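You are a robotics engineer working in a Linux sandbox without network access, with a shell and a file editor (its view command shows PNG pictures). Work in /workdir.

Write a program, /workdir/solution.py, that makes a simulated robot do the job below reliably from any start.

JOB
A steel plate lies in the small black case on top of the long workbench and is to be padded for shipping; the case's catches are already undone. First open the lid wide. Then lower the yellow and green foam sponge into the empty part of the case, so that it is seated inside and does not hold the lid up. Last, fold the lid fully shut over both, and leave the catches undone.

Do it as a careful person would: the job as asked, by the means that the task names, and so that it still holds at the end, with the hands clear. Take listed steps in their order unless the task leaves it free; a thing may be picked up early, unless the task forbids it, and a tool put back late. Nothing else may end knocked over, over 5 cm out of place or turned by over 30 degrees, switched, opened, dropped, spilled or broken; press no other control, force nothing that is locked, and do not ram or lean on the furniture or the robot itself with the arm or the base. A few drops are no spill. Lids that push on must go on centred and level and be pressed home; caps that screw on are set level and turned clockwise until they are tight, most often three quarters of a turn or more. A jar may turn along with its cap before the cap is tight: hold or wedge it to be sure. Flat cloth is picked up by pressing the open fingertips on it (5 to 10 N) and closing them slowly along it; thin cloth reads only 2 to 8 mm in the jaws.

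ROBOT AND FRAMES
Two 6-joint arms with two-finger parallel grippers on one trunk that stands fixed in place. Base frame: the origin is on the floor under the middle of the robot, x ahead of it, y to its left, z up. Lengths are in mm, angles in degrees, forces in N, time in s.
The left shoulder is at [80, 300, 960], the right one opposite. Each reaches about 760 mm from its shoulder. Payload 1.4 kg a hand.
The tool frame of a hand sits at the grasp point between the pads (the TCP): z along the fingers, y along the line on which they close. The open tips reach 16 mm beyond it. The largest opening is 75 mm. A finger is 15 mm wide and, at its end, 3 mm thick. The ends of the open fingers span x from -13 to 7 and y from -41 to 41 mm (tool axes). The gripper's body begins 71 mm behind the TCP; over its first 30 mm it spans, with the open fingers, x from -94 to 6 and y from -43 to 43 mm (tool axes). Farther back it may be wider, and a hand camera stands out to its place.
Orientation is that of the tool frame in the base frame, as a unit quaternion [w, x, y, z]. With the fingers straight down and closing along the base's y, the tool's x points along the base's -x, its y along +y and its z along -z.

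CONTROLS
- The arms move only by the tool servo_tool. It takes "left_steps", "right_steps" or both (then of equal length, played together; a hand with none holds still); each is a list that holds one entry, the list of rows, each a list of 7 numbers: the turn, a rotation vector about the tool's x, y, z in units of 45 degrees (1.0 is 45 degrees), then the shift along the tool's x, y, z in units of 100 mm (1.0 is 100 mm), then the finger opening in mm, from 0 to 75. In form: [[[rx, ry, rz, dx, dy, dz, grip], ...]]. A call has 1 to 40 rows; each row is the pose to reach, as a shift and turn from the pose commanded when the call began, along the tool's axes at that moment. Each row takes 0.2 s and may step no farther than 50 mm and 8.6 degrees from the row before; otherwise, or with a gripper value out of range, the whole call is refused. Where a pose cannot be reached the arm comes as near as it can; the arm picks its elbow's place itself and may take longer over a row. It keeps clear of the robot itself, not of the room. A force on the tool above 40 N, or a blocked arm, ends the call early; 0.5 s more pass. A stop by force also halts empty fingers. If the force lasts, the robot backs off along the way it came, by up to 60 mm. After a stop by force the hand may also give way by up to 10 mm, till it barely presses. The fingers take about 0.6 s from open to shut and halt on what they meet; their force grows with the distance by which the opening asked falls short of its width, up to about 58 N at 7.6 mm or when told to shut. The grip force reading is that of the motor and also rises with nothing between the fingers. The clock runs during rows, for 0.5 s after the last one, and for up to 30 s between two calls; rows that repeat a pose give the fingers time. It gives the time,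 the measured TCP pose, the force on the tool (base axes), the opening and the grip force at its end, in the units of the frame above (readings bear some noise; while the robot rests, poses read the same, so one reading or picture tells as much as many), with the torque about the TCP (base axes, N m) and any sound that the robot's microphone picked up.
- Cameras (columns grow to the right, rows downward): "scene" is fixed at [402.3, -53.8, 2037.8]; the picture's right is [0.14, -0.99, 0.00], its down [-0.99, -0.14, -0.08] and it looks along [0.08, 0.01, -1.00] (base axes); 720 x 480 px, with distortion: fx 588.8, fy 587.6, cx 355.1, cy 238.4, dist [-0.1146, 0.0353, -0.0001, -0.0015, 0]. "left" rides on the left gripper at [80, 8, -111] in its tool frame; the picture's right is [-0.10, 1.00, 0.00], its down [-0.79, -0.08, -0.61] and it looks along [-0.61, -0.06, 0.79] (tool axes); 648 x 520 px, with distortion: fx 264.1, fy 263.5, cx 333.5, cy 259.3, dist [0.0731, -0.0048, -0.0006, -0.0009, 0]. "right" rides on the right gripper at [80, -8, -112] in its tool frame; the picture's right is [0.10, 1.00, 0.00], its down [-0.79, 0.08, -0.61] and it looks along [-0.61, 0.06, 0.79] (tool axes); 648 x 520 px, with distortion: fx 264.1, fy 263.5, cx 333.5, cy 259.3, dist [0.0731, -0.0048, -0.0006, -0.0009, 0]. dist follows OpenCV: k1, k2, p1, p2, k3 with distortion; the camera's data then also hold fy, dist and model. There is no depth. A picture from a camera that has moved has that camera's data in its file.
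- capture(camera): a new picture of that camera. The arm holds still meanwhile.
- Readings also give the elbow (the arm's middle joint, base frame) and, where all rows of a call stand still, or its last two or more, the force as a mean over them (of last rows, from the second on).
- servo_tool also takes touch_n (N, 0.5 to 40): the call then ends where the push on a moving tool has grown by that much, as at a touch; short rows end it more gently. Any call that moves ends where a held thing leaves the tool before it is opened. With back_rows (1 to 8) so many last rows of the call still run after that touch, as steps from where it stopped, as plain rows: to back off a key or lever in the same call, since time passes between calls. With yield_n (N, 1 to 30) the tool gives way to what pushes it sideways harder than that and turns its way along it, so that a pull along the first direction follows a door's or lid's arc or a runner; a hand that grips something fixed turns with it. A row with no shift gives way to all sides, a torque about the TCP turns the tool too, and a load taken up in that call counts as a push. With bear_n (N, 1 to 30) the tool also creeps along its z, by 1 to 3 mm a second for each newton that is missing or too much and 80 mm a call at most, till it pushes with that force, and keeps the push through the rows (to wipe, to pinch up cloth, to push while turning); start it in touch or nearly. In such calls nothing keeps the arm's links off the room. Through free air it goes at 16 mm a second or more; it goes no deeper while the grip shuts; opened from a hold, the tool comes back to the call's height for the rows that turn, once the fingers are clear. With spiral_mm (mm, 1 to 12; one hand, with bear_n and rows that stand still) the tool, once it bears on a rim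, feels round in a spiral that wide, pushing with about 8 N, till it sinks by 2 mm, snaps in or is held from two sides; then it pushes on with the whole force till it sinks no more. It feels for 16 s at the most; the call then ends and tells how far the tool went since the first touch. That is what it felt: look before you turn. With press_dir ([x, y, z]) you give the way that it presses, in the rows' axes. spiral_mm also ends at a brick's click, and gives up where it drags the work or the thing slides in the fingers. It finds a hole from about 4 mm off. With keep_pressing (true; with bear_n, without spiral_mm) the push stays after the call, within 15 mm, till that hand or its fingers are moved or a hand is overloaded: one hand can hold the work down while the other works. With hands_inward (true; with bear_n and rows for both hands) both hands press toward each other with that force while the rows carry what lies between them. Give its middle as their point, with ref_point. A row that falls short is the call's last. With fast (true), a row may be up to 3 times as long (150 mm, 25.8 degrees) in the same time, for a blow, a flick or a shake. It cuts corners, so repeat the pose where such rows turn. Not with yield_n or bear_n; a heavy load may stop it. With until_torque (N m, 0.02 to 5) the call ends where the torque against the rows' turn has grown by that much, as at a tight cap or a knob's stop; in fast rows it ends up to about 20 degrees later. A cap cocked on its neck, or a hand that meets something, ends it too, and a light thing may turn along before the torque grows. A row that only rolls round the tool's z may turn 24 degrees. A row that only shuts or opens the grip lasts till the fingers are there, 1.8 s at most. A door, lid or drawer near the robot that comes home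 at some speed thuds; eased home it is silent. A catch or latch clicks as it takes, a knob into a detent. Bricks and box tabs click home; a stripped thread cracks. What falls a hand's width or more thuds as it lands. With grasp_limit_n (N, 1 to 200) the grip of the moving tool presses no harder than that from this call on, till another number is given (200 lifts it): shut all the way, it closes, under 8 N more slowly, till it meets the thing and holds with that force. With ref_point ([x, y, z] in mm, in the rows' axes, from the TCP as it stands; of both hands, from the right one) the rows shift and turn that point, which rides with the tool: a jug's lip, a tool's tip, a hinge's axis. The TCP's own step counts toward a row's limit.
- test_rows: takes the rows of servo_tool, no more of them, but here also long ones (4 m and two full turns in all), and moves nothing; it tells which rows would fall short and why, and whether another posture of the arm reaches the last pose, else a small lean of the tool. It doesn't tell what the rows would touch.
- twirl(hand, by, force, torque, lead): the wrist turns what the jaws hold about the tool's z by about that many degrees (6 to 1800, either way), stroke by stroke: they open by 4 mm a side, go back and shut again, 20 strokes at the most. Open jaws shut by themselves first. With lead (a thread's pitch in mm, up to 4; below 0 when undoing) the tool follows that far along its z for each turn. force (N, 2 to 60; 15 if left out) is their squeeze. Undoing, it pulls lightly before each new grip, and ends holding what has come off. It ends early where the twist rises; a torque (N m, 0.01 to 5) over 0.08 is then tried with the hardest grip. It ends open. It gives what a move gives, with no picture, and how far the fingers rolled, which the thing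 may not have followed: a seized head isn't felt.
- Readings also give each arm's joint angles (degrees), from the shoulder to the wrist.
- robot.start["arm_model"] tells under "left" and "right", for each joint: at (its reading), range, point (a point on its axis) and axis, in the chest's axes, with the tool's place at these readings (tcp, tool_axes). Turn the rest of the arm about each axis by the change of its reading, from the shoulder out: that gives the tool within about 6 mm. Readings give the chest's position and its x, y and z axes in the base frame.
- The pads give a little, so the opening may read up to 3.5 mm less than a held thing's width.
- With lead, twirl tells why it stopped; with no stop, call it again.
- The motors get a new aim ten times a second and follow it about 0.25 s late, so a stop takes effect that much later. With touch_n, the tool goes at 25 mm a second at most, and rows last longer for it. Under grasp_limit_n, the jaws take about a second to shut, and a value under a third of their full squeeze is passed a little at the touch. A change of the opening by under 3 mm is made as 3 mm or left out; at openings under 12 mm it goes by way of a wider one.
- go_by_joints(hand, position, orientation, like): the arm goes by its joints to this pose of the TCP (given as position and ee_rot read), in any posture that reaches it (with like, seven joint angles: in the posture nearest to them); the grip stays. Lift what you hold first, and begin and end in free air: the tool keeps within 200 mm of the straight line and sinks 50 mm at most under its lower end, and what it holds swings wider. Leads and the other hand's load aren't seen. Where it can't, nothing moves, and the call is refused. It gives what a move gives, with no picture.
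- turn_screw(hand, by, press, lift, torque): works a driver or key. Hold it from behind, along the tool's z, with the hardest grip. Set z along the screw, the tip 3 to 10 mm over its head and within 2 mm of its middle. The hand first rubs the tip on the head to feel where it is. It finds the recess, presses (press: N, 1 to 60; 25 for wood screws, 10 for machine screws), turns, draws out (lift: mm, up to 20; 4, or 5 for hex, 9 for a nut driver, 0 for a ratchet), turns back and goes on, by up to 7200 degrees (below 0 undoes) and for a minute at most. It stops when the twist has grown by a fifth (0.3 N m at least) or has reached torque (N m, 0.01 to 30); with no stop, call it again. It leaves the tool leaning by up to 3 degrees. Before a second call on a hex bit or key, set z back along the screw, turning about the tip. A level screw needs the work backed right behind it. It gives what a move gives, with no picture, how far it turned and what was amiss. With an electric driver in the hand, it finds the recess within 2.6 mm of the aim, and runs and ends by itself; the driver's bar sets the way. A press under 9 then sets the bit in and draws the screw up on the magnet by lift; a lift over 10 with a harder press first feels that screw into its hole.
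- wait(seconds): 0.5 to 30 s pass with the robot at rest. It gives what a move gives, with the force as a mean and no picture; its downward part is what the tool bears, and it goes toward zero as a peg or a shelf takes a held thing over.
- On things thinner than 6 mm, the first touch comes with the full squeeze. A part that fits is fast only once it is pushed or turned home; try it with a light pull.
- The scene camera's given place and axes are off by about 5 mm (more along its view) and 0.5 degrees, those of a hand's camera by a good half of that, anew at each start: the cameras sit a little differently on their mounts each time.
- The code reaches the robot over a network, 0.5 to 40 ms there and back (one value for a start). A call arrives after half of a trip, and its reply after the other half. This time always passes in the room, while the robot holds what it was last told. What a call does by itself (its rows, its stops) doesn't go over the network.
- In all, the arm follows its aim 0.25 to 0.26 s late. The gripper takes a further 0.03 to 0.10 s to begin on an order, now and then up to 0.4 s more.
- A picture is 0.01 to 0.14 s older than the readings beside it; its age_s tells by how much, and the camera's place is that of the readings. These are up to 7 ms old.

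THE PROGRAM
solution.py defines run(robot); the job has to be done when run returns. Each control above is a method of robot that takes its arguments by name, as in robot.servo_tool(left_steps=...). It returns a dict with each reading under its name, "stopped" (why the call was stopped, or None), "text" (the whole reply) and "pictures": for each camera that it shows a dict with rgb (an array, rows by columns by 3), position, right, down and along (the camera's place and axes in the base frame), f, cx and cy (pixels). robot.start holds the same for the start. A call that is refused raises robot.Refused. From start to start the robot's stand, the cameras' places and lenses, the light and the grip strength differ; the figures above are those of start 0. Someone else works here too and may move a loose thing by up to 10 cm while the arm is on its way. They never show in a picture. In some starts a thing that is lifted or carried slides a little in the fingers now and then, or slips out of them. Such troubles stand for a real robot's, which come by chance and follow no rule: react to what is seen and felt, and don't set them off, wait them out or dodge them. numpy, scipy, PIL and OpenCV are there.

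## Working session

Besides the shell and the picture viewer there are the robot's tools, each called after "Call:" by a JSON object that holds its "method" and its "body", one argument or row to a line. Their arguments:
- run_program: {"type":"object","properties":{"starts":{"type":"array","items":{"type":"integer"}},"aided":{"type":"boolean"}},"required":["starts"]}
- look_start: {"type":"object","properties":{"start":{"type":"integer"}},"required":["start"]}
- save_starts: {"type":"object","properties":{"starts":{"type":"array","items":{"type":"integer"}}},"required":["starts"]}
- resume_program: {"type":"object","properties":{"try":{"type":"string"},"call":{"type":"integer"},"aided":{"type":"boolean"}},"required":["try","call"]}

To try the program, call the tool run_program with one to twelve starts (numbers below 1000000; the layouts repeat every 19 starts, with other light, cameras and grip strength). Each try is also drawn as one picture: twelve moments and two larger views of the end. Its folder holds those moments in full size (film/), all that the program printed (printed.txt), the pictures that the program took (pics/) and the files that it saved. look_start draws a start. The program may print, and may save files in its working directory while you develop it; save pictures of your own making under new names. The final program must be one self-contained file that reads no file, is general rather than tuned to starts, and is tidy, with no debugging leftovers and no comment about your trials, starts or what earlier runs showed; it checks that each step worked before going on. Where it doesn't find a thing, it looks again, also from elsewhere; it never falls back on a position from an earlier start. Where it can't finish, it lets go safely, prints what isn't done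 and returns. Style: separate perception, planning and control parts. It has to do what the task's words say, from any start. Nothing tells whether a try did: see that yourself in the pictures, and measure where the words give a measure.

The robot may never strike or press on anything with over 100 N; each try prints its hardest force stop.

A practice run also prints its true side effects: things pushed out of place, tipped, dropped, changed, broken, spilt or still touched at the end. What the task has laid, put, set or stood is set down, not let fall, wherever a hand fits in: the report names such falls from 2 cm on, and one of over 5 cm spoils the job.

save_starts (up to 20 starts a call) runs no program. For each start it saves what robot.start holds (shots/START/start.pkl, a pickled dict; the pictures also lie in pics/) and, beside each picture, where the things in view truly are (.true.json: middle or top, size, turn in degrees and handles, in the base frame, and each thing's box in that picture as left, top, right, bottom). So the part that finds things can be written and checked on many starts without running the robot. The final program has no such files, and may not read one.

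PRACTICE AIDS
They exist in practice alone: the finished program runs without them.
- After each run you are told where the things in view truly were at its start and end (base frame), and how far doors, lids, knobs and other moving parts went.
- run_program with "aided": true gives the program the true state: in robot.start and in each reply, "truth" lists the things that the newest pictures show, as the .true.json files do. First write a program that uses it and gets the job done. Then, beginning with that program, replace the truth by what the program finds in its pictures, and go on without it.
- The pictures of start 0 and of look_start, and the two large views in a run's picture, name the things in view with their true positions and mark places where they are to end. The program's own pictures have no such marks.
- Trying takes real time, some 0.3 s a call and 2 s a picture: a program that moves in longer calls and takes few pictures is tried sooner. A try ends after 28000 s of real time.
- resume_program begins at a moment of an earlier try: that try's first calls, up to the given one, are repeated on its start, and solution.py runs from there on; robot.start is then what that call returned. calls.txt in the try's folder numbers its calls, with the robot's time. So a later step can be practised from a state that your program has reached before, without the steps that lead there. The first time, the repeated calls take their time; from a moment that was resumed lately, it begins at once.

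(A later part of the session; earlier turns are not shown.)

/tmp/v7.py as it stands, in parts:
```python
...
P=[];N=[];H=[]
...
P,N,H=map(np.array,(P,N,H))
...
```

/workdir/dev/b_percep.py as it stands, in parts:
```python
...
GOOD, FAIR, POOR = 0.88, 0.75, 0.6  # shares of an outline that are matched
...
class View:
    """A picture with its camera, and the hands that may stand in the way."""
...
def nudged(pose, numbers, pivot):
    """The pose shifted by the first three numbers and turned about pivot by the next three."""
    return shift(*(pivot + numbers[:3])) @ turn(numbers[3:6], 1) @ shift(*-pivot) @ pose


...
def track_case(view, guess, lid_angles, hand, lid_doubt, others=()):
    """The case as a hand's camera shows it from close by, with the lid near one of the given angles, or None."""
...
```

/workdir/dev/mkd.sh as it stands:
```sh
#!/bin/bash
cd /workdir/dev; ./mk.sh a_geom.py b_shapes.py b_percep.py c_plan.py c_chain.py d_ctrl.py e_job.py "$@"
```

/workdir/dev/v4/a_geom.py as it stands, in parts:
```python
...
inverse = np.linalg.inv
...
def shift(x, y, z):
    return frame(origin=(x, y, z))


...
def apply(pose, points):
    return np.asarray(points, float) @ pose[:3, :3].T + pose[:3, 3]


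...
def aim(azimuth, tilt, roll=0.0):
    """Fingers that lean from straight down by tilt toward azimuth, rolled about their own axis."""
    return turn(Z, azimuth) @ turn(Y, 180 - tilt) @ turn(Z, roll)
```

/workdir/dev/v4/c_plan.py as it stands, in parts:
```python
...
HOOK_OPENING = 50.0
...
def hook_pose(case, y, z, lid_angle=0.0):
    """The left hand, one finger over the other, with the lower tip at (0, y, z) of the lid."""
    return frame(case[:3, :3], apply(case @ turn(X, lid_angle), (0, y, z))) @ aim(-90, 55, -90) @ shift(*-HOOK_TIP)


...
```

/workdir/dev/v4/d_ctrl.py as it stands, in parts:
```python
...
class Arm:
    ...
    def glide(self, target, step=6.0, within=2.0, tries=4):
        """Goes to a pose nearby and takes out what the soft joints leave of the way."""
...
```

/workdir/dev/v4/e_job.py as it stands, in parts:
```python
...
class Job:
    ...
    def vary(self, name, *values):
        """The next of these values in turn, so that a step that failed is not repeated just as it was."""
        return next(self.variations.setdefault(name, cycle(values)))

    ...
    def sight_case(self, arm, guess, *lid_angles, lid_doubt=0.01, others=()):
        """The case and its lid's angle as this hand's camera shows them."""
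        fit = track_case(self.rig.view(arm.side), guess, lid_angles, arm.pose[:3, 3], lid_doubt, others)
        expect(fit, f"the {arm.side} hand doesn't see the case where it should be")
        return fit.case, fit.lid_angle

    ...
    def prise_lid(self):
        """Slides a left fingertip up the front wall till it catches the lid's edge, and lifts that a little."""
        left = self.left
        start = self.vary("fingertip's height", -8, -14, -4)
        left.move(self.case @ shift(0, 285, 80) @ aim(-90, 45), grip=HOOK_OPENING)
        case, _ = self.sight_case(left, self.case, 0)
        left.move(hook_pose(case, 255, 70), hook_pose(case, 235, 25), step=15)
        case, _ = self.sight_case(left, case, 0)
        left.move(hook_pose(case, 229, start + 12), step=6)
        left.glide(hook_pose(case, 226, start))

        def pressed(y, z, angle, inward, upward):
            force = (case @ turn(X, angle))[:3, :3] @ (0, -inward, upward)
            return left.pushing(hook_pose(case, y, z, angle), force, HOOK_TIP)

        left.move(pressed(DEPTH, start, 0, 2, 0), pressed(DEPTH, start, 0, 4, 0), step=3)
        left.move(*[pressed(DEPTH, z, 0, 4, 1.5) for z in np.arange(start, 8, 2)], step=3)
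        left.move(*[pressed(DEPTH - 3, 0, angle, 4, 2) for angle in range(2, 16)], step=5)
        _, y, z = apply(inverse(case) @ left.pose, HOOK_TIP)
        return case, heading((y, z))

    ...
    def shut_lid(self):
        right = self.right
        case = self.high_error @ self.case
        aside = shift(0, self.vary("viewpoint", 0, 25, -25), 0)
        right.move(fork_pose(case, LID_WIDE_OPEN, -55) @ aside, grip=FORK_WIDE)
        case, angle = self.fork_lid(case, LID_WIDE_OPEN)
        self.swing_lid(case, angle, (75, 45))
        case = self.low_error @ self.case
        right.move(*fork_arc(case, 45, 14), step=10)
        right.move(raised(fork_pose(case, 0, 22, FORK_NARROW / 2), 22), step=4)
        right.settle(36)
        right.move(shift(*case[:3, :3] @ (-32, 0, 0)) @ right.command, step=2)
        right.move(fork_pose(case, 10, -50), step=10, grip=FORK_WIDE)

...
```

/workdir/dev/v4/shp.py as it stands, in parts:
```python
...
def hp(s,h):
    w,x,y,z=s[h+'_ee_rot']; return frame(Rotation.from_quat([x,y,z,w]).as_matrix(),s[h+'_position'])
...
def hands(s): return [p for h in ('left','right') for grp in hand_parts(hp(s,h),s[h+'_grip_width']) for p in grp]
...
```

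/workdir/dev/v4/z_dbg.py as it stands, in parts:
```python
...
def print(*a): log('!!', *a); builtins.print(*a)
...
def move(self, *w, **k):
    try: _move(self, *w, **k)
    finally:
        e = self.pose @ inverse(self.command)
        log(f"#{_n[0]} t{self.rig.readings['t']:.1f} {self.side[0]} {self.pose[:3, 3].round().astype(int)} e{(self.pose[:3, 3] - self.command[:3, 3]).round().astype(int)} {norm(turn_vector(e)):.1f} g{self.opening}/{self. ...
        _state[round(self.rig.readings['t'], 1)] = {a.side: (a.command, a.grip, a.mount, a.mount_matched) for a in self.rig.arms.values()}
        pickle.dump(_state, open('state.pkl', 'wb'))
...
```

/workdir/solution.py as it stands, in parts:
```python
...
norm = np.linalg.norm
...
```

```bash
cd /workdir; for r in 021_start40417 026_start4 029_start49157; do grep -m3 -A1 track_case runs/$r/log.txt | cut -c1-130 | sed -n 3,9p; done; grep -E 'track_case' runs/02[0-9]_start*/log.txt | grep -E 'ang -?0.0 ' | python3 -c "
import sys,re,numpy as np
R=[]
for l in sys.stdin:
    v=[float(x) for x in re.findall(r'-?\d+\.?\d*',l.split('track_case')[1])]
    if 200<v[9]<265 and abs(v[8])<60:
        c,s=np.cos(np.radians(28)),np.sin(np.radians(28)); R.append((c*v[0]+s*v[1],-s*v[0]+c*v[1],v[2],*v[8:]))
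R=np.array(R); print(len(R)); print(np.percentile(R,[0,5,50,95,100],axis=0).round(1))"
```

```text
    track_case [-5.8 -2.9 18.2] [-2.9 -5.7 -1. ] ang -0.0 m 0.99 tcp [  6.9 288.   64.9]
#13 t24.4 l [ 521  -23 1042] e[0 3 6] 0.7 g50.0/0.1 el78
    track_case [-15.7   3.5  -0.8] [ 0.2 -0.4  0. ] ang 0.0 m 0.95 tcp [ 13.8 225.2  60.2]
#15 t26.2 l [ 512  -28 1006] e[ 1  1 -8] 1.3 g50.0/0.1 el85
    track_case [-3.2 -8.2 18.6] [-3.4 -5.7 -1.3] ang -0.0 m 0.99 tcp [  7.5 293.6  65.9]
#13 t24.4 l [ 520  -24 1044] e[-1  1  8] 0.9 g50.0/0.1 el78 lid=-0 sp=[470,90,936],y0,p0,r0 case=[571,-103,939],-152
    track_case [-13.6   4.4  -1.4] [ 0.5 -0.7  0.6] ang -0.0 m 0.97 tcp [  9.9 224.5  61.9]
#15 t26.1 l [ 514  -26 1008] e[ 1  1 -7] 0.9 g50.0/0.0 el85 lid=-0 sp=[470,90,936],y0,p0,r0 case=[571,-103,939],-152
    track_case [-9.7 -9.1 18.5] [-3.4 -5.9 -1.2] ang -0.0 m 0.96 tcp [ 12.2 293.1  63.9]
#13 t24.2 l [ 520  -23 1044] e[-1  2  7] 0.8 g50.0/0.0 el79
    track_case [-8.   6.4 -3.4] [ 0.  -0.7  0.9] ang 0.0 m 0.95 tcp [  4.5 225.8  64.5]
#15 t25.9 l [ 519  -24 1017] e[1 1 4] 0.4 g50.0/0.0 el84
51
[[-12.2  -3.4  -3.4  -3.2 224.   53.8]
 [ -8.7  -1.4  -2.3  -1.2 224.8  58.5]
 [ -0.8   4.6  -0.7   1.3 231.   61.7]
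 [  0.5  10.1   2.4   9.7 236.4  63.8]
 [  2.3  10.5   6.9  13.8 238.3  64.5]]
```

```bash
cd /workdir; cat > /tmp/v12.py <<'E'
exec(open('/workdir/dev/shp.py').read()); exec(open('/workdir/dev/c_plan.py').read())
from multiprocessing import Pool
B=pickle.load(open('/tmp/bench.pkl','rb'))
def work(a):
    i,b=a; rng=np.random.default_rng(i)
    s=pickle.load(open(b['f'],'rb')); cam=b['cam']; P=hp(s,cam); piv=P[:3,3]
    v=View(s['pictures'][cam],hands(s),P[:3,:3]@b['mo'],False)
    G=nudged(b['ref']@shift(*(np.array([2,-4.6,0])+rng.normal(size=3)*[5,5,3])),rng.normal(size=6)*[0,0,0,1,1,1],piv)
    o=[]
    for bias in (0,5,10):
        f=track_case(v,G@shift(0,bias,0),(0,),piv,.01)
        o.append(np.r_[f.matched,apply(inverse(f.case),piv)-apply(inverse(b['ref']),piv)] if f else [0,99,99,99])
    return o
jobs=[b for b in B if b['kind']=='hook' and b['m']>GOOD]; jobs=[(i,jobs[i%len(jobs)]) for i in range(280)]
with Pool(2) as p: R=np.array(p.map(work,jobs,1))
for k in range(3):
    A=R[:,k]; print('trap',(abs(A[:,2])>6).sum(),'not good',(A[:,0]<=GOOD).sum(),'mean',np.median(A[:,1:],0),'p95',np.percentile(abs(A[:,1:]),95,0))
E
OMP_NUM_THREADS=1 python3 /tmp/v12.py
```

```text
trap 13 not good 0 mean [-0.46  0.1   0.08] p95 [9.2  1.6  2.74]
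trap 4 not good 0 mean [-0.84 -0.01 -0.09] p95 [8.25 1.02 2.37]
trap 2 not good 0 mean [-1.   -0.11 -0.21] p95 [8.56 1.04 2.55]
```

```bash
cd /workdir/dev; python3 - <<'E'
p='e_job.py'; s=open(p).read()
old=s[s.index('        start = self.vary("fingertip'):s.index('        left.glide(hook_pose(case, 226, start))')]
new='''        start, aside = self.vary("prising", (-8, 0), (-14, -25), (-4, 25))
        left.move(self.case @ shift(aside, 285, 80) @ aim(-90, 45), grip=HOOK_OPENING)
        case, _ = self.sight_case(left, self.case, 0)
        left.move(hook_pose(case, 255, 70), hook_pose(case, 235, 25), step=15)
        nearer = case @ shift(0, 10, 0)  # from too far a guess, the wall's foot could be taken for the handle
        case, _ = self.sight_case(left, nearer, 0)
        left.move(hook_pose(case, 235, 25), hook_pose(case, 229, start + 12), step=6)
'''
s=s.replace(old,new).replace('self.vary("viewpoint", 0, 25, -25)','self.vary("shutting", 0, 25, -25)'); open(p,'w').write(s)
E
./mkd.sh z_dbg.py; awk 'length>120' [a-e]_*.py; sed -n '/def track_case/,/POOR)/p;/^def find_case/,/key=handle_tone/p' b_percep.py
```

```text
def track_case(view, guess, lid_angles, hand, lid_doubt, others=()):
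    """The case as a hand's camera shows it from close by, with the lid near one of the given angles, or None."""
    def fits():
        wide, fine = (18, 18, 12, 4, 4, 4, 0.01), (5, 5, 5, 1.5, 1.5, 1.5, lid_doubt)
        for angle in lid_angles:
            yield fit_case(view, guess, angle, hand, fine, 16, others)
        offsets = 16 * np.vstack([np.zeros(3), np.eye(3), -np.eye(3)])
        for offset, angle, edges in product(offsets, lid_angles, (dark_edges, black_edges)):
            rough = fit_case(view, shift(*offset) @ guess, angle, hand, wide, 55, others, edges)
            yield fit_case(view, rough.case, angle, hand, fine, 10, others)

    return first_good(fits(), POOR)
def find_case(view, last):
    """The case in a picture from above, or None; last is where it was seen before, if it was."""
    def likely():
        if last is not None:
            yield last
        for middle, flip in product(dark_rectangles(view), (0, 180)):
            yield middle @ turn(Z, flip) @ shift(0, -DEPTH / 2, 0)

    def near_last():
        if last is not None:
            for yaw, (x, y) in product((0, -20, 20), sorted(product(range(-105, 106, 35), repeat=2), key=norm)):
                yield last @ shift(x, y + DEPTH / 2, 0) @ turn(Z, yaw) @ shift(0, -DEPTH / 2, 0)

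    def best_of(guesses):
        return first_good((fit_standing_case(view, guess) for guess in guesses), FAIR)

    def handle_tone(case):
        xs, ys = np.arange(-45, 46, 5), np.arange(238, 264, 2)
        return top_view(view, view.tones.mean(2), case @ shift(0, 0, -14), xs, ys).mean(1).min()

    fit = best_of(likely()) or best_of(near_last())
    if fit is None or is_open(fit):
        return fit
    return fit._replace(case=min(fit.case, fit.case @ shift(0, DEPTH, 0) @ turn(Z, 180), key=handle_tone))
```

Call:
{"method": "run_program", "body": {
  "starts": [528491,402653,215443,611953,623017,637291,648709,659101,671003,682219,693601,704947],
  "aided": false
}}

```text
start 528491: the program ran to its end; ended at 152 s after 87 calls; force stops 0; side effects: none; picture: runs/032_start528491/film.png
truly, at the start (base frame, mm): small socket case lid middle [580.0, -70.0, 969.0], turned to -0.0 degrees (shut 0.0, open 105.0); sponge middle [470.0, 140.0, 936.0]; oily rag middle [518.0, 280.0, 924.0], its own corners [[613.0, 382.0, 923.0], [417.0, 376.0, 925.0], [422.0, 179.0, 924.0], [619.0, 182.0, 923.0]], 100% lying open; small socket case right catch middle [428.0, 4.0, 953.0], turned to 80.0 degrees (shut 0.0, open 80.0); bench mat middle [492.0, -601.0, 920.0], its own corners [[624.0, -347.0, 923.0], [376.0, -347.0, 903.0], [377.0, -847.0, 892.0], [617.0, -848.0, 923.0]], 96% lying open; small socket case middle [571.0, -53.0, 939.0], turned -152.0 degrees; small socket case left catch middle [603.0, 97.0, 953.0], turned to 80.0 degrees (shut 0.0, open 80.0); nailer case left catch middle [546.0, -181.0, 540.0], turned to -0.0 degrees (shut 0.0, open 80.0); nailer case right catch middle [546.0, -459.0, 540.0], turned to -0.0 degrees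 (shut 0.0, open 80.0)
truly, at the end (base frame, mm): small socket case lid middle [580.0, -70.0, 969.0], turned to -0.0 degrees (shut 0.0, open 105.0); sponge middle [509.0, -83.0, 941.0]; small socket case top [580.0, -70.0, 925.0], turned -152.0 degrees; oily rag middle [518.0, 280.0, 924.0], its own corners [[613.0, 382.0, 923.0], [417.0, 376.0, 925.0], [422.0, 179.0, 924.0], [619.0, 182.0, 923.0]], 100% lying open; bench mat middle [492.0, -601.0, 920.0], its own corners [[624.0, -347.0, 923.0], [376.0, -347.0, 903.0], [377.0, -847.0, 892.0], [617.0, -848.0, 923.0]], 96% lying open; small socket case right catch middle [428.0, 4.0, 953.0], turned to 80.0 degrees (shut 0.0, open 80.0)
truly, parts that move: small socket case lid turns from 0 (shut) to 105 (open) degrees: -0 at the start, -0 to 105 on the way, -0 at the end; small socket case right catch turns from 0 (shut) to 80 (open) degrees: 80 at the start, 80 to 80 on the way, 80 at the end; small socket case left catch turns from 0 (shut) to 80 (open) degrees: 80 at the start, 80 to 80 on the way, 80 at the end; nailer case left catch turns from 0 (shut) to 80 (open) degrees: -0 at the start, -0 to -0 on the way, -0 at the end; nailer case right catch turns from 0 (shut) to 80 (open) degrees: -0 at the start, -0 to -0 on the way, -0 at the end; palm sander switch turns from 0 (shut) to 50 (open) degrees: -0 at the start, -0 to -0 on the way, -0 at the end

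start 402653: the program ran to its end; ended at 148 s after 84 calls; force stops 0; side effects: none; picture: runs/032_start402653/film.png
truly, at the start (base frame, mm): small socket case lid middle [530.0, -20.0, 969.0], turned to -0.0 degrees (shut 0.0, open 105.0); sponge middle [420.0, 190.0, 936.0]; oily rag middle [468.0, 330.0, 924.0], its own corners [[563.0, 432.0, 923.0], [367.0, 426.0, 925.0], [372.0, 229.0, 924.0], [569.0, 232.0, 923.0]], 100% lying open; bench mat middle [442.0, -551.0, 920.0], its own corners [[574.0, -297.0, 923.0], [326.0, -297.0, 903.0], [327.0, -797.0, 892.0], [567.0, -798.0, 923.0]], 96% lying open; small socket case right catch middle [378.0, 54.0, 953.0], turned to 80.0 degrees (shut 0.0, open 80.0); small socket case left catch middle [553.0, 147.0, 953.0], turned to 80.0 degrees (shut 0.0, open 80.0); small socket case middle [521.0, -3.0, 939.0], turned -152.0 degrees; steel plate middle [591.0, 12.0, 931.0], turned -62.0 degrees; paper cut list middle [710.0, 360.0, 920.0], its own corners [[787.0, 519.0, 920.0], [575.0, 474.0, 920.0], [633.0, 201.0, 920.0], [845.0, 246.0, 920.0]], 100% lying open
truly, at the end (base frame, mm): small socket case lid middle [530.0, -20.0, 969.0], turned to -0.0 degrees (shut 0.0, open 105.0); sponge middle [463.0, -32.0, 941.0]; small socket case top [530.0, -20.0, 925.0], turned -152.0 degrees; oily rag middle [468.0, 330.0, 924.0], its own corners [[563.0, 432.0, 923.0], [367.0, 426.0, 925.0], [372.0, 229.0, 924.0], [569.0, 232.0, 923.0]], 100% lying open; bench mat middle [442.0, -551.0, 920.0], its own corners [[574.0, -297.0, 923.0], [326.0, -297.0, 903.0], [327.0, -797.0, 892.0], [567.0, -798.0, 923.0]], 96% lying open; small socket case right catch middle [378.0, 54.0, 953.0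], turned to 80.0 degrees (shut 0.0, open 80.0); small socket case left catch middle [553.0, 147.0, 953.0], turned to 80.0 degrees (shut 0.0, open 80.0); palm sander switch middle [520.0, 764.0, 1022.0], turned to -0.0 degrees (shut 0.0, open 50.0)
truly, parts that move: small socket case lid turns from 0 (shut) to 105 (open) degrees: -0 at the start, -0 to 105 on the way, -0 at the end; small socket case right catch turns from 0 (shut) to 80 (open) degrees: 80 at the start, 80 to 80 on the way, 80 at the end; small socket case left catch turns from 0 (shut) to 80 (open) degrees: 80 at the start, 80 to 80 on the way, 80 at the end; palm sander switch turns from 0 (shut) to 50 (open) degrees: -0 at the start, -0 to -0 on the way, -0 at the end

start 215443: the program ran to its end; ended at 141 s after 83 calls; force stops 0; side effects: none; picture: runs/032_start215443/film.png
truly, at the start (base frame, mm): small socket case lid middle [530.0, -20.0, 969.0], turned to -0.0 degrees (shut 0.0, open 105.0); sponge middle [420.0, 190.0, 936.0]; oily rag middle [468.0, 330.0, 924.0], its own corners [[563.0, 432.0, 923.0], [367.0, 426.0, 925.0], [372.0, 229.0, 924.0], [569.0, 232.0, 923.0]], 100% lying open; bench mat middle [442.0, -551.0, 920.0], its own corners [[574.0, -297.0, 923.0], [326.0, -297.0, 903.0], [327.0, -797.0, 892.0], [567.0, -798.0, 923.0]], 96% lying open; small socket case right catch middle [378.0, 54.0, 953.0], turned to 80.0 degrees (shut 0.0, open 80.0); small socket case left catch middle [553.0, 147.0, 953.0], turned to 80.0 degrees (shut 0.0, open 80.0); small socket case middle [521.0, -3.0, 939.0], turned -152.0 degrees; paper cut list middle [710.0, 360.0, 920.0], its own corners [[787.0, 519.0, 920.0], [575.0, 474.0, 920.0],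 [633.0, 201.0, 920.0], [845.0, 246.0, 920.0]], 100% lying open
truly, at the end (base frame, mm): small socket case lid middle [530.0, -20.0, 969.0], turned to -0.0 degrees (shut 0.0, open 105.0); sponge middle [458.0, -29.0, 941.0]; small socket case top [530.0, -20.0, 925.0], turned -152.0 degrees; oily rag middle [468.0, 330.0, 924.0], its own corners [[563.0, 432.0, 923.0], [367.0, 426.0, 925.0], [372.0, 229.0, 924.0], [569.0, 232.0, 923.0]], 100% lying open; bench mat middle [442.0, -551.0, 920.0], its own corners [[574.0, -297.0, 923.0], [326.0, -297.0, 903.0], [327.0, -797.0, 892.0], [567.0, -798.0, 923.0]], 96% lying open; small socket case right catch middle [378.0, 54.0, 953.0], turned to 80.0 degrees (shut 0.0, open 80.0); small socket case left catch middle [553.0, 147.0, 953.0], turned to 80.0 degrees (shut 0.0, open 80.0)
truly, parts that move: small socket case lid turns from 0 (shut) to 105 (open) degrees: -0 at the start, -0 to 105 on the way, -0 at the end; small socket case right catch turns from 0 (shut) to 80 (open) degrees: 80 at the start, 80 to 80 on the way, 80 at the end; small socket case left catch turns from 0 (shut) to 80 (open) degrees: 80 at the start, 80 to 80 on the way, 80 at the end; palm sander switch turns from 0 (shut) to 50 (open) degrees: -0 at the start, -0 to -0 on the way, -0 at the end

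start 611953: the program ran to its end; ended at 152 s after 89 calls; force stops 0; side effects: none; picture: runs/032_start611953/film.png
truly, at the start (base frame, mm): small socket case lid middle [580.0, -120.0, 969.0], turned to -0.0 degrees (shut 0.0, open 105.0); sponge middle [470.0, 90.0, 936.0]; oily rag middle [518.0, 230.0, 924.0], its own corners [[613.0, 332.0, 923.0], [417.0, 326.0, 925.0], [422.0, 129.0, 924.0], [619.0, 132.0, 923.0]], 100% lying open; small socket case right catch middle [428.0, -46.0, 953.0], turned to 80.0 degrees (shut 0.0, open 80.0); small socket case middle [571.0, -103.0, 939.0], turned -152.0 degrees; small socket case left catch middle [603.0, 47.0, 953.0], turned to 80.0 degrees (shut 0.0, open 80.0); bench mat middle [492.0, -651.0, 920.0], its own corners [[624.0, -397.0, 923.0], [376.0, -397.0, 903.0], [377.0, -897.0, 892.0], [617.0, -898.0, 923.0]], 96% lying open; nailer case left catch middle [546.0, -231.0, 540.0], turned to -0.0 degrees (shut 0.0, open 80.0)
truly, at the end (base frame, mm): small socket case lid middle [580.0, -120.0, 969.0], turned to -0.0 degrees (shut 0.0, open 105.0); sponge middle [510.0, -128.0, 941.0]; small socket case top [580.0, -120.0, 925.0], turned -152.0 degrees; oily rag middle [518.0, 230.0, 924.0], its own corners [[613.0, 332.0, 923.0], [417.0, 326.0, 925.0], [422.0, 129.0, 924.0], [619.0, 132.0, 923.0]], 100% lying open; bench mat middle [492.0, -651.0, 920.0], its own corners [[624.0, -397.0, 923.0], [376.0, -397.0, 903.0], [377.0, -897.0, 892.0], [617.0, -898.0, 923.0]], 96% lying open; small socket case right catch middle [428.0, -46.0, 953.0], turned to 80.0 degrees (shut 0.0, open 80.0); palm sander switch middle [570.0, 664.0, 1022.0], turned to -0.0 degrees (shut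 0.0, open 50.0); small socket case middle [571.0, -103.0, 939.0], turned -152.0 degrees; palm sander middle [540.0, 746.0, 998.0], turned 20.0 degrees; sander pad middle [551.0, 721.0, 930.0], turned to 0.0 degrees (shut 0.0, open 360.0)
truly, parts that move: small socket case lid turns from 0 (shut) to 105 (open) degrees: -0 at the start, -0 to 105 on the way, -0 at the end; small socket case right catch turns from 0 (shut) to 80 (open) degrees: 80 at the start, 80 to 80 on the way, 80 at the end; small socket case left catch turns from 0 (shut) to 80 (open) degrees: 80 at the start, 80 to 80 on the way, 80 at the end; nailer case left catch turns from 0 (shut) to 80 (open) degrees: -0 at the start, -0 to -0 on the way, -0 at the end; palm sander switch turns from 0 (shut) to 50 (open) degrees: -0 at the start, -0 to -0 on the way, -0 at the end; sander pad turns from 0 (shut) to 360 (open) degrees: 0 at the start, 0 to 0 on the way, 0 at the end

start 623017: the program ran to its end; ended at 157 s after 92 calls; force stops 0; side effects: none; picture: runs/032_start623017/film.png
truly, at the start (base frame, mm): small socket case lid middle [580.0, -120.0, 969.0], turned to -0.0 degrees (shut 0.0, open 105.0); sponge middle [470.0, 90.0, 936.0]; oily rag middle [518.0, 230.0, 924.0], its own corners [[613.0, 332.0, 923.0], [417.0, 326.0, 925.0], [422.0, 129.0, 924.0], [619.0, 132.0, 923.0]], 100% lying open; small socket case right catch middle [428.0, -46.0, 953.0], turned to 80.0 degrees (shut 0.0, open 80.0); small socket case middle [571.0, -103.0, 939.0], turned -152.0 degrees; small socket case left catch middle [603.0, 47.0, 953.0], turned to 80.0 degrees (shut 0.0, open 80.0); bench mat middle [492.0, -651.0, 920.0], its own corners [[624.0,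 -397.0, 923.0], [376.0, -397.0, 903.0], [377.0, -897.0, 892.0], [617.0, -898.0, 923.0]], 96% lying open; nailer case left catch middle [546.0, -231.0, 540.0], turned to -0.0 degrees (shut 0.0, open 80.0)
truly, at the end (base frame, mm): small socket case lid middle [580.0, -120.0, 969.0], turned to -0.0 degrees (shut 0.0, open 105.0); sponge middle [517.0, -123.0, 941.0]; small socket case top [580.0, -120.0, 925.0], turned -152.0 degrees; oily rag middle [518.0, 230.0, 924.0], its own corners [[613.0, 332.0, 923.0], [417.0, 326.0, 925.0], [422.0, 129.0, 924.0], [619.0, 132.0, 923.0]], 100% lying open; bench mat middle [492.0, -651.0, 920.0], its own corners [[624.0, -397.0, 923.0], [376.0, -397.0, 903.0], [377.0, -897.0, 892.0], [617.0, -898.0, 923.0]], 96% lying open; small socket case right catch middle [428.0, -46.0, 953.0], turned to 80.0 degrees (shut 0.0, open 80.0); palm sander switch middle [570.0, 664.0, 1022.0], turned to -0.0 degrees (shut 0.0, open 50.0); small socket case middle [571.0, -103.0, 939.0], turned -152.0 degrees; palm sander middle [540.0, 746.0, 998.0], turned 20.0 degrees; sander pad middle [551.0, 721.0, 930.0], turned to 0.0 degrees (shut 0.0, open 360.0)
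truly, parts that move: small socket case lid turns from 0 (shut) to 105 (open) degrees: -0 at the start, -0 to 105 on the way, -0 at the end; small socket case right catch turns from 0 (shut) to 80 (open) degrees: 80 at the start, 80 to 80 on the way, 80 at the end; small socket case left catch turns from 0 (shut) to 80 (open) degrees: 80 at the start, 80 to 80 on the way, 80 at the end; nailer case left catch turns from 0 (shut) to 80 (open) degrees: -0 at the start, -0 to -0 on the way, -0 at the end; palm sander switch turns from 0 (shut) to 50 (open) degrees: -0 at the start, -0 to -0 on the way, -0 at the end; sander pad turns from 0 (shut) to 360 (open) degrees: 0 at the start, 0 to 0 on the way, 0 at the end

start 637291: the program ran to its end; ended at 152 s after 87 calls; force stops 0; side effects: none; picture: runs/032_start637291/film.png
truly, at the start (base frame, mm): small socket case lid middle [580.0, -120.0, 969.0], turned to -0.0 degrees (shut 0.0, open 105.0); sponge middle [470.0, 90.0, 936.0]; oily rag middle [518.0, 230.0, 924.0], its own corners [[613.0, 332.0, 923.0], [417.0, 326.0, 925.0], [422.0, 129.0, 924.0], [619.0, 132.0, 923.0]], 100% lying open; small socket case right catch middle [428.0, -46.0, 953.0], turned to 80.0 degrees (shut 0.0, open 80.0); small socket case middle [571.0, -103.0, 939.0], turned -152.0 degrees; bench mat middle [492.0, -651.0, 920.0], its own corners [[624.0, -397.0, 923.0], [376.0, -397.0, 903.0], [377.0, -897.0, 892.0], [617.0, -898.0, 923.0]], 96% lying open; small socket case left catch middle [603.0, 47.0, 953.0], turned to 80.0 degrees (shut 0.0, open 80.0); nailer case left catch middle [546.0, -231.0, 540.0], turned to -0.0 degrees (shut 0.0, open 80.0)
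truly, at the end (base frame, mm): small socket case lid middle [580.0, -120.0, 969.0], turned to -0.0 degrees (shut 0.0, open 105.0); sponge middle [513.0, -128.0, 941.0]; small socket case top [580.0, -120.0, 925.0], turned -152.0 degrees; oily rag middle [518.0, 230.0, 924.0], its own corners [[613.0, 332.0, 923.0], [417.0, 326.0, 925.0], [422.0, 129.0, 924.0], [619.0, 132.0, 923.0]], 100% lying open; bench mat middle [492.0, -651.0, 920.0], its own corners [[624.0, -397.0, 923.0], [376.0, -397.0, 903.0], [377.0, -897.0, 892.0], [617.0, -898.0, 923.0]], 96% lying open; small socket case right catch middle [428.0, -46.0, 953.0], turned to 80.0 degrees (shut 0.0, open 80.0); palm sander switch middle [570.0, 664.0, 1022.0], turned to -0.0 degrees (shut 0.0, open 50.0); small socket case middle [571.0, -103.0, 939.0], turned -152.0 degrees; palm sander middle [540.0, 746.0, 998.0], turned 20.0 degrees; sander pad middle [551.0, 721.0, 930.0], turned to 0.0 degrees (shut 0.0, open 360.0)
truly, parts that move: small socket case lid turns from 0 (shut) to 105 (open) degrees: -0 at the start, -0 to 105 on the way, -0 at the end; small socket case right catch turns from 0 (shut) to 80 (open) degrees: 80 at the start, 80 to 80 on the way, 80 at the end; small socket case left catch turns from 0 (shut) to 80 (open) degrees: 80 at the start, 80 to 80 on the way, 80 at the end; nailer case left catch turns from 0 (shut) to 80 (open) degrees: -0 at the start, -0 to -0 on the way, -0 at the end; palm sander switch turns from 0 (shut) to 50 (open) degrees: -0 at the start, -0 to -0 on the way, -0 at the end; sander pad turns from 0 (shut) to 360 (open) degrees: 0 at the start, 0 to 0 on the way, 0 at the end

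start 648709: the program ran to its end; ended at 154 s after 86 calls; force stops 0; side effects: none; picture: runs/032_start648709/film.png
truly, at the start (base frame, mm): small socket case lid middle [530.0, -20.0, 969.0], turned to -0.0 degrees (shut 0.0, open 105.0); sponge middle [420.0, 190.0, 936.0]; oily rag middle [468.0, 330.0, 924.0], its own corners [[563.0, 432.0, 923.0], [367.0, 426.0, 925.0], [372.0, 229.0, 924.0], [569.0, 232.0, 923.0]], 100% lying open; bench mat middle [442.0, -551.0, 920.0], its own corners [[574.0, -297.0, 923.0], [326.0, -297.0, 903.0], [327.0, -797.0, 892.0], [567.0, -798.0, 923.0]], 96% lying open; small socket case right catch middle [378.0, 54.0, 953.0], turned to 80.0 degrees (shut 0.0, open 80.0); small socket case left catch middle [553.0, 147.0, 953.0], turned to 80.0 degrees (shut 0.0, open 80.0); small socket case middle [521.0, -3.0, 939.0], turned -152.0 degrees; steel plate middle [591.0, 12.0, 931.0], turned -62.0 degrees; paper cut list middle [710.0, 360.0, 920.0], its own corners [[787.0, 519.0, 920.0], [575.0, 474.0, 920.0], [633.0, 201.0, 920.0], [845.0, 246.0, 920.0]], 100% lying open
truly, at the end (base frame, mm): small socket case lid middle [530.0, -20.0, 969.0], turned to -0.0 degrees (shut 0.0, open 105.0); sponge middle [456.0, -33.0, 941.0]; small socket case top [530.0, -20.0, 925.0], turned -152.0 degrees; oily rag middle [468.0, 330.0, 924.0], its own corners [[563.0, 432.0, 923.0], [367.0, 426.0, 925.0], [372.0, 229.0, 924.0], [569.0, 232.0, 923.0]], 100% lying open; bench mat middle [442.0, -551.0, 920.0], its own corners [[574.0, -297.0, 923.0], [326.0, -297.0, 903.0], [327.0, -797.0, 892.0], [567.0, -798.0, 923.0]], 96% lying open; small socket case right catch middle [378.0, 54.0, 953.0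], turned to 80.0 degrees (shut 0.0, open 80.0); small socket case left catch middle [553.0, 147.0, 953.0], turned to 80.0 degrees (shut 0.0, open 80.0)
truly, parts that move: small socket case lid turns from 0 (shut) to 105 (open) degrees: -0 at the start, -0 to 105 on the way, -0 at the end; small socket case right catch turns from 0 (shut) to 80 (open) degrees: 80 at the start, 80 to 80 on the way, 80 at the end; small socket case left catch turns from 0 (shut) to 80 (open) degrees: 80 at the start, 80 to 80 on the way, 80 at the end; palm sander switch turns from 0 (shut) to 50 (open) degrees: -0 at the start, -0 to -0 on the way, -0 at the end

start 659101: the program ran to its end; ended at 151 s after 88 calls; force stops 0; side effects: none; picture: runs/032_start659101/film.png
truly, at the start (base frame, mm): small socket case lid middle [580.0, -120.0, 969.0], turned to -0.0 degrees (shut 0.0, open 105.0); sponge middle [470.0, 90.0, 936.0]; oily rag middle [518.0, 230.0, 924.0], its own corners [[613.0, 332.0, 923.0], [417.0, 326.0, 925.0], [422.0, 129.0, 924.0], [619.0, 132.0, 923.0]], 100% lying open; small socket case right catch middle [428.0, -46.0, 953.0], turned to 80.0 degrees (shut 0.0, open 80.0); small socket case middle [571.0, -103.0, 939.0], turned -152.0 degrees; bench mat middle [492.0, -651.0, 920.0], its own corners [[624.0, -397.0, 923.0], [376.0, -397.0, 903.0], [377.0, -897.0, 892.0], [617.0, -898.0, 923.0]], 96% lying open; small socket case left catch middle [603.0, 47.0, 953.0], turned to 80.0 degrees (shut 0.0, open 80.0); steel plate middle [641.0, -88.0, 931.0], turned -62.0 degrees; nailer case left catch middle [546.0, -231.0, 540.0], turned to -0.0 degrees (shut 0.0, open 80.0)
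truly, at the end (base frame, mm): small socket case lid middle [580.0, -120.0, 969.0], turned to -0.0 degrees (shut 0.0, open 105.0); sponge middle [515.0, -128.0, 941.0]; small socket case top [580.0, -120.0, 925.0], turned -152.0 degrees; oily rag middle [518.0, 230.0, 924.0], its own corners [[613.0, 332.0, 923.0], [417.0, 326.0, 925.0], [422.0, 129.0, 924.0], [619.0, 132.0, 923.0]], 100% lying open; bench mat middle [492.0, -651.0, 920.0], its own corners [[624.0, -397.0, 923.0], [376.0, -397.0, 903.0], [377.0, -897.0, 892.0], [617.0, -898.0, 923.0]], 96% lying open; small socket case right catch middle [428.0, -46.0, 953.0], turned to 80.0 degrees (shut 0.0, open 80.0); palm sander switch middle [570.0, 664.0, 1022.0], turned to -0.0 degrees (shut 0.0, open 50.0); small socket case middle [571.0, -103.0, 939.0], turned -152.0 degrees; palm sander middle [540.0, 746.0, 998.0], turned 20.0 degrees; sander pad middle [551.0, 721.0, 930.0], turned to 0.0 degrees (shut 0.0, open 360.0)
truly, parts that move: small socket case lid turns from 0 (shut) to 105 (open) degrees: -0 at the start, -0 to 105 on the way, -0 at the end; small socket case right catch turns from 0 (shut) to 80 (open) degrees: 80 at the start, 80 to 80 on the way, 80 at the end; small socket case left catch turns from 0 (shut) to 80 (open) degrees: 80 at the start, 80 to 80 on the way, 80 at the end; nailer case left catch turns from 0 (shut) to 80 (open) degrees: -0 at the start, -0 to -0 on the way, -0 at the end; palm sander switch turns from 0 (shut) to 50 (open) degrees: -0 at the start, -0 to -0 on the way, -0 at the end; sander pad turns from 0 (shut) to 360 (open) degrees: 0 at the start, 0 to 0 on the way, 0 at the end

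start 671003: the program ran to its end; ended at 141 s after 84 calls; force stops 0; side effects: none; picture: runs/032_start671003/film.png
truly, at the start (base frame, mm): small socket case lid middle [530.0, -20.0, 969.0], turned to -0.0 degrees (shut 0.0, open 105.0); sponge middle [420.0, 190.0, 936.0]; oily rag middle [468.0, 330.0, 924.0], its own corners [[563.0, 432.0, 923.0], [367.0, 426.0, 925.0], [372.0, 229.0, 924.0], [569.0, 232.0, 923.0]], 100% lying open; bench mat middle [442.0, -551.0, 920.0], its own corners [[574.0, -297.0, 923.0], [326.0, -297.0, 903.0], [327.0, -797.0, 892.0], [567.0, -798.0, 923.0]], 96% lying open; small socket case right catch middle [378.0, 54.0, 953.0], turned to 80.0 degrees (shut 0.0, open 80.0); small socket case left catch middle [553.0, 147.0, 953.0], turned to 80.0 degrees (shut 0.0, open 80.0); small socket case middle [521.0, -3.0, 939.0], turned -152.0 degrees; steel plate middle [591.0, 12.0, 931.0], turned -62.0 degrees; paper cut list middle [710.0, 360.0, 920.0], its own corners [[787.0, 519.0, 920.0], [575.0, 474.0, 920.0], [633.0, 201.0, 920.0], [845.0, 246.0, 920.0]], 100% lying open
truly, at the end (base frame, mm): small socket case lid middle [530.0, -20.0, 969.0], turned to -0.0 degrees (shut 0.0, open 105.0); sponge middle [459.0, -32.0, 941.0]; small socket case top [530.0, -20.0, 925.0], turned -152.0 degrees; oily rag middle [468.0, 330.0, 924.0], its own corners [[563.0, 432.0, 923.0], [367.0, 426.0, 925.0], [372.0, 229.0, 924.0], [569.0, 232.0, 923.0]], 100% lying open; bench mat middle [442.0, -551.0, 920.0], its own corners [[574.0, -297.0, 923.0], [326.0, -297.0, 903.0], [327.0, -797.0, 892.0], [567.0, -798.0, 923.0]], 96% lying open; small socket case right catch middle [378.0, 54.0, 953.0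], turned to 80.0 degrees (shut 0.0, open 80.0); small socket case left catch middle [553.0, 147.0, 953.0], turned to 80.0 degrees (shut 0.0, open 80.0)
truly, parts that move: small socket case lid turns from 0 (shut) to 105 (open) degrees: -0 at the start, -0 to 105 on the way, -0 at the end; small socket case right catch turns from 0 (shut) to 80 (open) degrees: 80 at the start, 80 to 80 on the way, 80 at the end; small socket case left catch turns from 0 (shut) to 80 (open) degrees: 80 at the start, 80 to 80 on the way, 80 at the end; palm sander switch turns from 0 (shut) to 50 (open) degrees: -0 at the start, -0 to -0 on the way, -0 at the end

start 682219: the program ran to its end; ended at 158 s after 89 calls; force stops 0; side effects: none; picture: runs/032_start682219/film.png
truly, at the start (base frame, mm): small socket case lid middle [530.0, -20.0, 969.0], turned to -0.0 degrees (shut 0.0, open 105.0); sponge middle [420.0, 190.0, 936.0]; oily rag middle [468.0, 330.0, 924.0], its own corners [[563.0, 432.0, 923.0], [367.0, 426.0, 925.0], [372.0, 229.0, 924.0], [569.0, 232.0, 923.0]], 100% lying open; bench mat middle [442.0, -551.0, 920.0], its own corners [[574.0, -297.0, 923.0], [326.0, -297.0, 903.0], [327.0, -797.0, 892.0], [567.0, -798.0, 923.0]], 96% lying open; small socket case right catch middle [378.0, 54.0, 953.0], turned to 80.0 degrees (shut 0.0, open 80.0); small socket case left catch middle [553.0, 147.0, 953.0], turned to 80.0 degrees (shut 0.0, open 80.0); small socket case middle [521.0, -3.0, 939.0], turned -152.0 degrees; paper cut list middle [710.0, 360.0, 920.0], its own corners [[787.0, 519.0, 920.0], [575.0, 474.0, 920.0], [633.0, 201.0, 920.0], [845.0, 246.0, 920.0]], 100% lying open
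truly, at the end (base frame, mm): small socket case lid middle [530.0, -20.0, 969.0], turned to -0.0 degrees (shut 0.0, open 105.0); sponge middle [463.0, -33.0, 941.0]; small socket case top [530.0, -20.0, 925.0], turned -152.0 degrees; oily rag middle [468.0, 330.0, 924.0], its own corners [[563.0, 432.0, 923.0], [367.0, 426.0, 925.0], [372.0, 229.0, 924.0], [569.0, 232.0, 923.0]], 100% lying open; bench mat middle [442.0, -551.0, 920.0], its own corners [[574.0, -297.0, 923.0], [326.0, -297.0, 903.0], [327.0, -797.0, 892.0], [567.0, -798.0, 923.0]], 96% lying open; small socket case right catch middle [378.0, 54.0, 953.0], turned to 80.0 degrees (shut 0.0, open 80.0); small socket case left catch middle [553.0, 147.0, 953.0], turned to 80.0 degrees (shut 0.0, open 80.0); palm sander switch middle [520.0, 764.0, 1022.0], turned to -0.0 degrees (shut 0.0, open 50.0)
truly, parts that move: small socket case lid turns from 0 (shut) to 105 (open) degrees: -0 at the start, -0 to 105 on the way, -0 at the end; small socket case right catch turns from 0 (shut) to 80 (open) degrees: 80 at the start, 80 to 80 on the way, 80 at the end; small socket case left catch turns from 0 (shut) to 80 (open) degrees: 80 at the start, 80 to 80 on the way, 80 at the end; palm sander switch turns from 0 (shut) to 50 (open) degrees: -0 at the start, -0 to -0 on the way, -0 at the end

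start 693601: the program ran to its end; ended at 150 s after 85 calls; force stops 0; side effects: none; picture: runs/032_start693601/film.png
truly, at the start (base frame, mm): small socket case lid middle [580.0, -70.0, 969.0], turned to -0.0 degrees (shut 0.0, open 105.0); sponge middle [470.0, 140.0, 936.0]; oily rag middle [518.0, 280.0, 924.0], its own corners [[613.0, 382.0, 923.0], [417.0, 376.0, 925.0], [422.0, 179.0, 924.0], [619.0, 182.0, 923.0]], 100% lying open; small socket case right catch middle [428.0, 4.0, 953.0], turned to 80.0 degrees (shut 0.0, open 80.0); bench mat middle [492.0, -601.0, 920.0], its own corners [[624.0, -347.0, 923.0], [376.0, -347.0, 903.0], [377.0, -847.0, 892.0], [617.0, -848.0, 923.0]], 96% lying open; small socket case middle [571.0, -53.0, 939.0], turned -152.0 degrees; small socket case left catch middle [603.0, 97.0, 953.0], turned to 80.0 degrees (shut 0.0, open 80.0); nailer case left catch middle [546.0, -181.0, 540.0], turned to -0.0 degrees (shut 0.0, open 80.0); nailer case right catch middle [546.0, -459.0, 540.0], turned to -0.0 degrees (shut 0.0, open 80.0)
truly, at the end (base frame, mm): small socket case lid middle [580.0, -70.0, 969.0], turned to -0.0 degrees (shut 0.0, open 105.0); sponge middle [513.0, -84.0, 941.0]; small socket case top [580.0, -70.0, 925.0], turned -152.0 degrees; oily rag middle [518.0, 280.0, 924.0], its own corners [[613.0, 382.0, 923.0], [417.0, 376.0, 925.0], [422.0, 179.0, 924.0], [619.0, 182.0, 923.0]], 100% lying open; bench mat middle [492.0, -601.0, 920.0], its own corners [[624.0, -347.0, 923.0], [376.0, -347.0, 903.0], [377.0, -847.0, 892.0], [617.0, -848.0, 923.0]], 96% lying open; palm sander switch middle [570.0, 714.0, 1022.0], turned to -0.0 degrees (shut 0.0, open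 50.0); small socket case right catch middle [428.0, 4.0, 953.0], turned to 80.0 degrees (shut 0.0, open 80.0)
truly, parts that move: small socket case lid turns from 0 (shut) to 105 (open) degrees: -0 at the start, -0 to 105 on the way, -0 at the end; small socket case right catch turns from 0 (shut) to 80 (open) degrees: 80 at the start, 80 to 80 on the way, 80 at the end; small socket case left catch turns from 0 (shut) to 80 (open) degrees: 80 at the start, 80 to 80 on the way, 80 at the end; nailer case left catch turns from 0 (shut) to 80 (open) degrees: -0 at the start, -0 to -0 on the way, -0 at the end; nailer case right catch turns from 0 (shut) to 80 (open) degrees: -0 at the start, -0 to -0 on the way, -0 at the end; palm sander switch turns from 0 (shut) to 50 (open) degrees: -0 at the start, -0 to -0 on the way, -0 at the end

start 704947: the program ran to its end; ended at 150 s after 87 calls; force stops 0; side effects: none; picture: runs/032_start704947/film.png
truly, at the start (base frame, mm): small socket case lid middle [580.0, -70.0, 969.0], turned to -0.0 degrees (shut 0.0, open 105.0); sponge middle [470.0, 140.0, 936.0]; oily rag middle [518.0, 280.0, 924.0], its own corners [[613.0, 382.0, 923.0], [417.0, 376.0, 925.0], [422.0, 179.0, 924.0], [619.0, 182.0, 923.0]], 100% lying open; small socket case right catch middle [428.0, 4.0, 953.0], turned to 80.0 degrees (shut 0.0, open 80.0); bench mat middle [492.0, -601.0, 920.0], its own corners [[624.0, -347.0, 923.0], [376.0, -347.0, 903.0], [377.0, -847.0, 892.0], [617.0, -848.0, 923.0]], 96% lying open; small socket case middle [571.0, -53.0, 939.0], turned -152.0 degrees; small socket case left catch middle [603.0, 97.0, 953.0], turned to 80.0 degrees (shut 0.0, open 80.0); steel plate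 middle [641.0, -38.0, 931.0], turned -62.0 degrees; nailer case left catch middle [546.0, -181.0, 540.0], turned to -0.0 degrees (shut 0.0, open 80.0); nailer case right catch middle [546.0, -459.0, 540.0], turned to -0.0 degrees (shut 0.0, open 80.0)
truly, at the end (base frame, mm): small socket case lid middle [580.0, -70.0, 969.0], turned to -0.0 degrees (shut 0.0, open 105.0); sponge middle [520.0, -69.0, 941.0]; small socket case top [580.0, -70.0, 925.0], turned -152.0 degrees; oily rag middle [518.0, 280.0, 924.0], its own corners [[613.0, 382.0, 923.0], [417.0, 376.0, 925.0], [422.0, 179.0, 924.0], [619.0, 182.0, 923.0]], 100% lying open; bench mat middle [492.0, -601.0, 920.0], its own corners [[624.0, -347.0, 923.0], [376.0, -347.0, 903.0], [377.0, -847.0, 892.0], [617.0, -848.0, 923.0]], 96% lying open; small socket case right catch middle [429.0, 4.0, 953.0], turned to 80.0 degrees (shut 0.0, open 80.0); palm sander switch middle [570.0, 714.0, 1022.0], turned to -0.0 degrees (shut 0.0, open 50.0)
truly, parts that move: small socket case lid turns from 0 (shut) to 105 (open) degrees: -0 at the start, -0 to 105 on the way, -0 at the end; small socket case right catch turns from 0 (shut) to 80 (open) degrees: 80 at the start, 80 to 80 on the way, 80 at the end; small socket case left catch turns from 0 (shut) to 80 (open) degrees: 80 at the start, 80 to 80 on the way, 80 at the end; nailer case left catch turns from 0 (shut) to 80 (open) degrees: -0 at the start, -0 to -0 on the way, -0 at the end; nailer case right catch turns from 0 (shut) to 80 (open) degrees: -0 at the start, -0 to -0 on the way, -0 at the end; palm sander switch turns from 0 (shut) to 50 (open) degrees: -0 at the start, -0 to -0 on the way, -0 at the end
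```

```bash
cd /workdir; grep -H '!!' runs/032_start*/log.txt; for d in runs/032_start*; do echo "$(basename $d) $(grep -E 'track_case|find_case' $d/log.txt | grep -oE '(find|track)_case|ang -?[0-9.]+ m [0-9.]+' | paste - - | sort -k5 -n | head -2 | tr '\n\t' '; ') lag $(grep -E '^#' $d/log.txt | python3 -c "
import sys,re,numpy as np
print(max(int(np.linalg.norm([int(x) for x in re.search(r'e\[([^]]*)',l).group(1).split()])) for l in sys.stdin))") $(grep is_in_case $d/log.txt | tail -1 | cut -c16-)"; done; dev/mkd.sh; mkdir -p dev/v5; cp dev/*.py dev/v5/; grep -nE "pickle|truth|/workdir|TODO|start [0-9]" solution.py; grep -n "#" solution.py | grep -v "# ====" | cut -c1-150; python3 - <<'E'
import ast,re
s=open('/workdir/solution.py').read(); t=ast.parse(s)
names=[n.name for n in ast.walk(t) if isinstance(n,(ast.FunctionDef,ast.ClassDef))]+[n.id for b in t.body if isinstance(b,ast.Assign) for n in ast.walk(b) if isinstance(n,ast.Name) and isinstance(n.ctx,ast.Store)]
print('unused',[n for n in set(names) if len(re.findall(r'\b'+n+r'\b',s))<2])
E
```

```text
032_start215443 track_case ang 0.4 m 0.93;track_case ang -0.0 m 0.94; lag 24 True at [-63.2 133.  -16.9] None
032_start402653 find_case ang 105 m 0.83;find_case ang 105 m 0.84; lag 23 True at [-66.5 131.4 -16.9] None
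032_start528491 find_case ang 105 m 0.89;find_case ang 105 m 0.89; lag 23 True at [-71.4 131.4 -16.9] None
032_start611953 track_case ang 44.8 m 0.89;track_case ang 46.0 m 0.93; lag 27 True at [-62.4 134.3 -16.9] None
032_start623017 track_case ang 105.0 m 0.85;track_case ang 43.2 m 0.91; lag 31 True at [-53.3 133.5 -16.9] None
032_start637291 track_case ang 105.0 m 0.87;track_case ang 0.1 m 0.91; lag 22 True at [-58.5 131.1 -16.9] None
032_start648709 find_case ang 105 m 0.78;find_case ang 105 m 0.79; lag 22 True at [-74.5 133.8 -16.9] None
032_start659101 track_case ang 105.1 m 0.89;track_case ang 44.9 m 0.90; lag 24 True at [-57.7 130.2 -16.9] None
032_start671003 track_case ang -0.4 m 0.91;track_case ang 43.4 m 0.91; lag 22 True at [-69.4 132.  -16.9] None
032_start682219 find_case find_case;find_case ang 105 m 0.84; lag 22 True at [-67.4 134.2 -16.9] None
032_start693601 track_case ang 104.3 m 0.88;track_case ang 0.0 m 0.90; lag 22 True at [-62.3 130.  -16.9] None
032_start704947 track_case ang 0.0 m 0.92;track_case ang 0.4 m 0.92; lag 28 True at [-48.7 137.8 -16.9] None
16:# Geometry
127:# The things and the hand
130:HALF_WIDTH, DEPTH = 150.0, 220.0  # of the case
133:RIM_HEIGHT = 958.0  # over the floor, on a workbench; the pictures refine it
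139:FITTINGS = ([box((x - 9, x + 9), (219, 256), (-22, -7)) for x in (-56, 56)]  # the handle's bends
140:            + [box((x - 20, x + 20), (219, 262), (-12, 14)) for x in (-99, 99)])  # the undone catches
141:HINGE = box((-138, 138), (4, 14), (-8, 4))  # in the lid's frame
150:FINGER_SECTIONS = [(16, -4.7, 2.8), (10, -11.2, 3.0), (-8, -24.4, 6.8), (-45, -47.5, 21.4)]  # z, least x, thickness
166:# Perception
169:Scene = namedtuple("Scene", "case is_open span sponge")  # span: the empty part of the case, along its hinge
171:GOOD, FAIR, POOR = 0.88, 0.75, 0.6  # shares of an outline that are matched
194:        self.light = float(np.percentile(self.tones.mean(2), 65))  # about the tone of the bench and the wall
517:# Planning
524:HOOK_TIP = np.array([0.0, HOOK_OPENING / 2, TIP_REACH])  # the leading edge of the lower fingertip
527:CARRY_HEIGHT, CARRY_PITCH = INNER_HEIGHT + 14, 8.0  # over the bed; raising the far end spares the arm's reach
529:Transfer = namedtuple("Transfer", "sponge grip bed")  # grip: the tool in the sponge's frame; bed: in the case's frame
530:Overhang = namedtuple("Overhang", "length outward border")  # border: how far along outward it lies in the case's frame
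591:    lean = pitch / 2 if abs(pitch) > 10 else 0  # a sponge that is found propped up keeps some of its slope till let go
636:    STIFFNESS = np.radians([80.0, 80.0, 80.0, 10.0, 10.0, 10.0])  # N m per degree
637:    ELBOW, LEAST_BEND = 2, 28.0  # with a straighter elbow, the arm neither follows nor feels well
698:# Control
837:# The job
848:        self.low_error = self.high_error = np.eye(4)  # from the surveyed case to where the right hand finds it
879:    # ---- Looking ----
917:    # ---- The lid ----
926:        nearer = case @ shift(0, 10, 0)  # from too far a guess, the wall's foot could be taken for the handle
1000:    # ---- The sponge ----
unused ['run']
```

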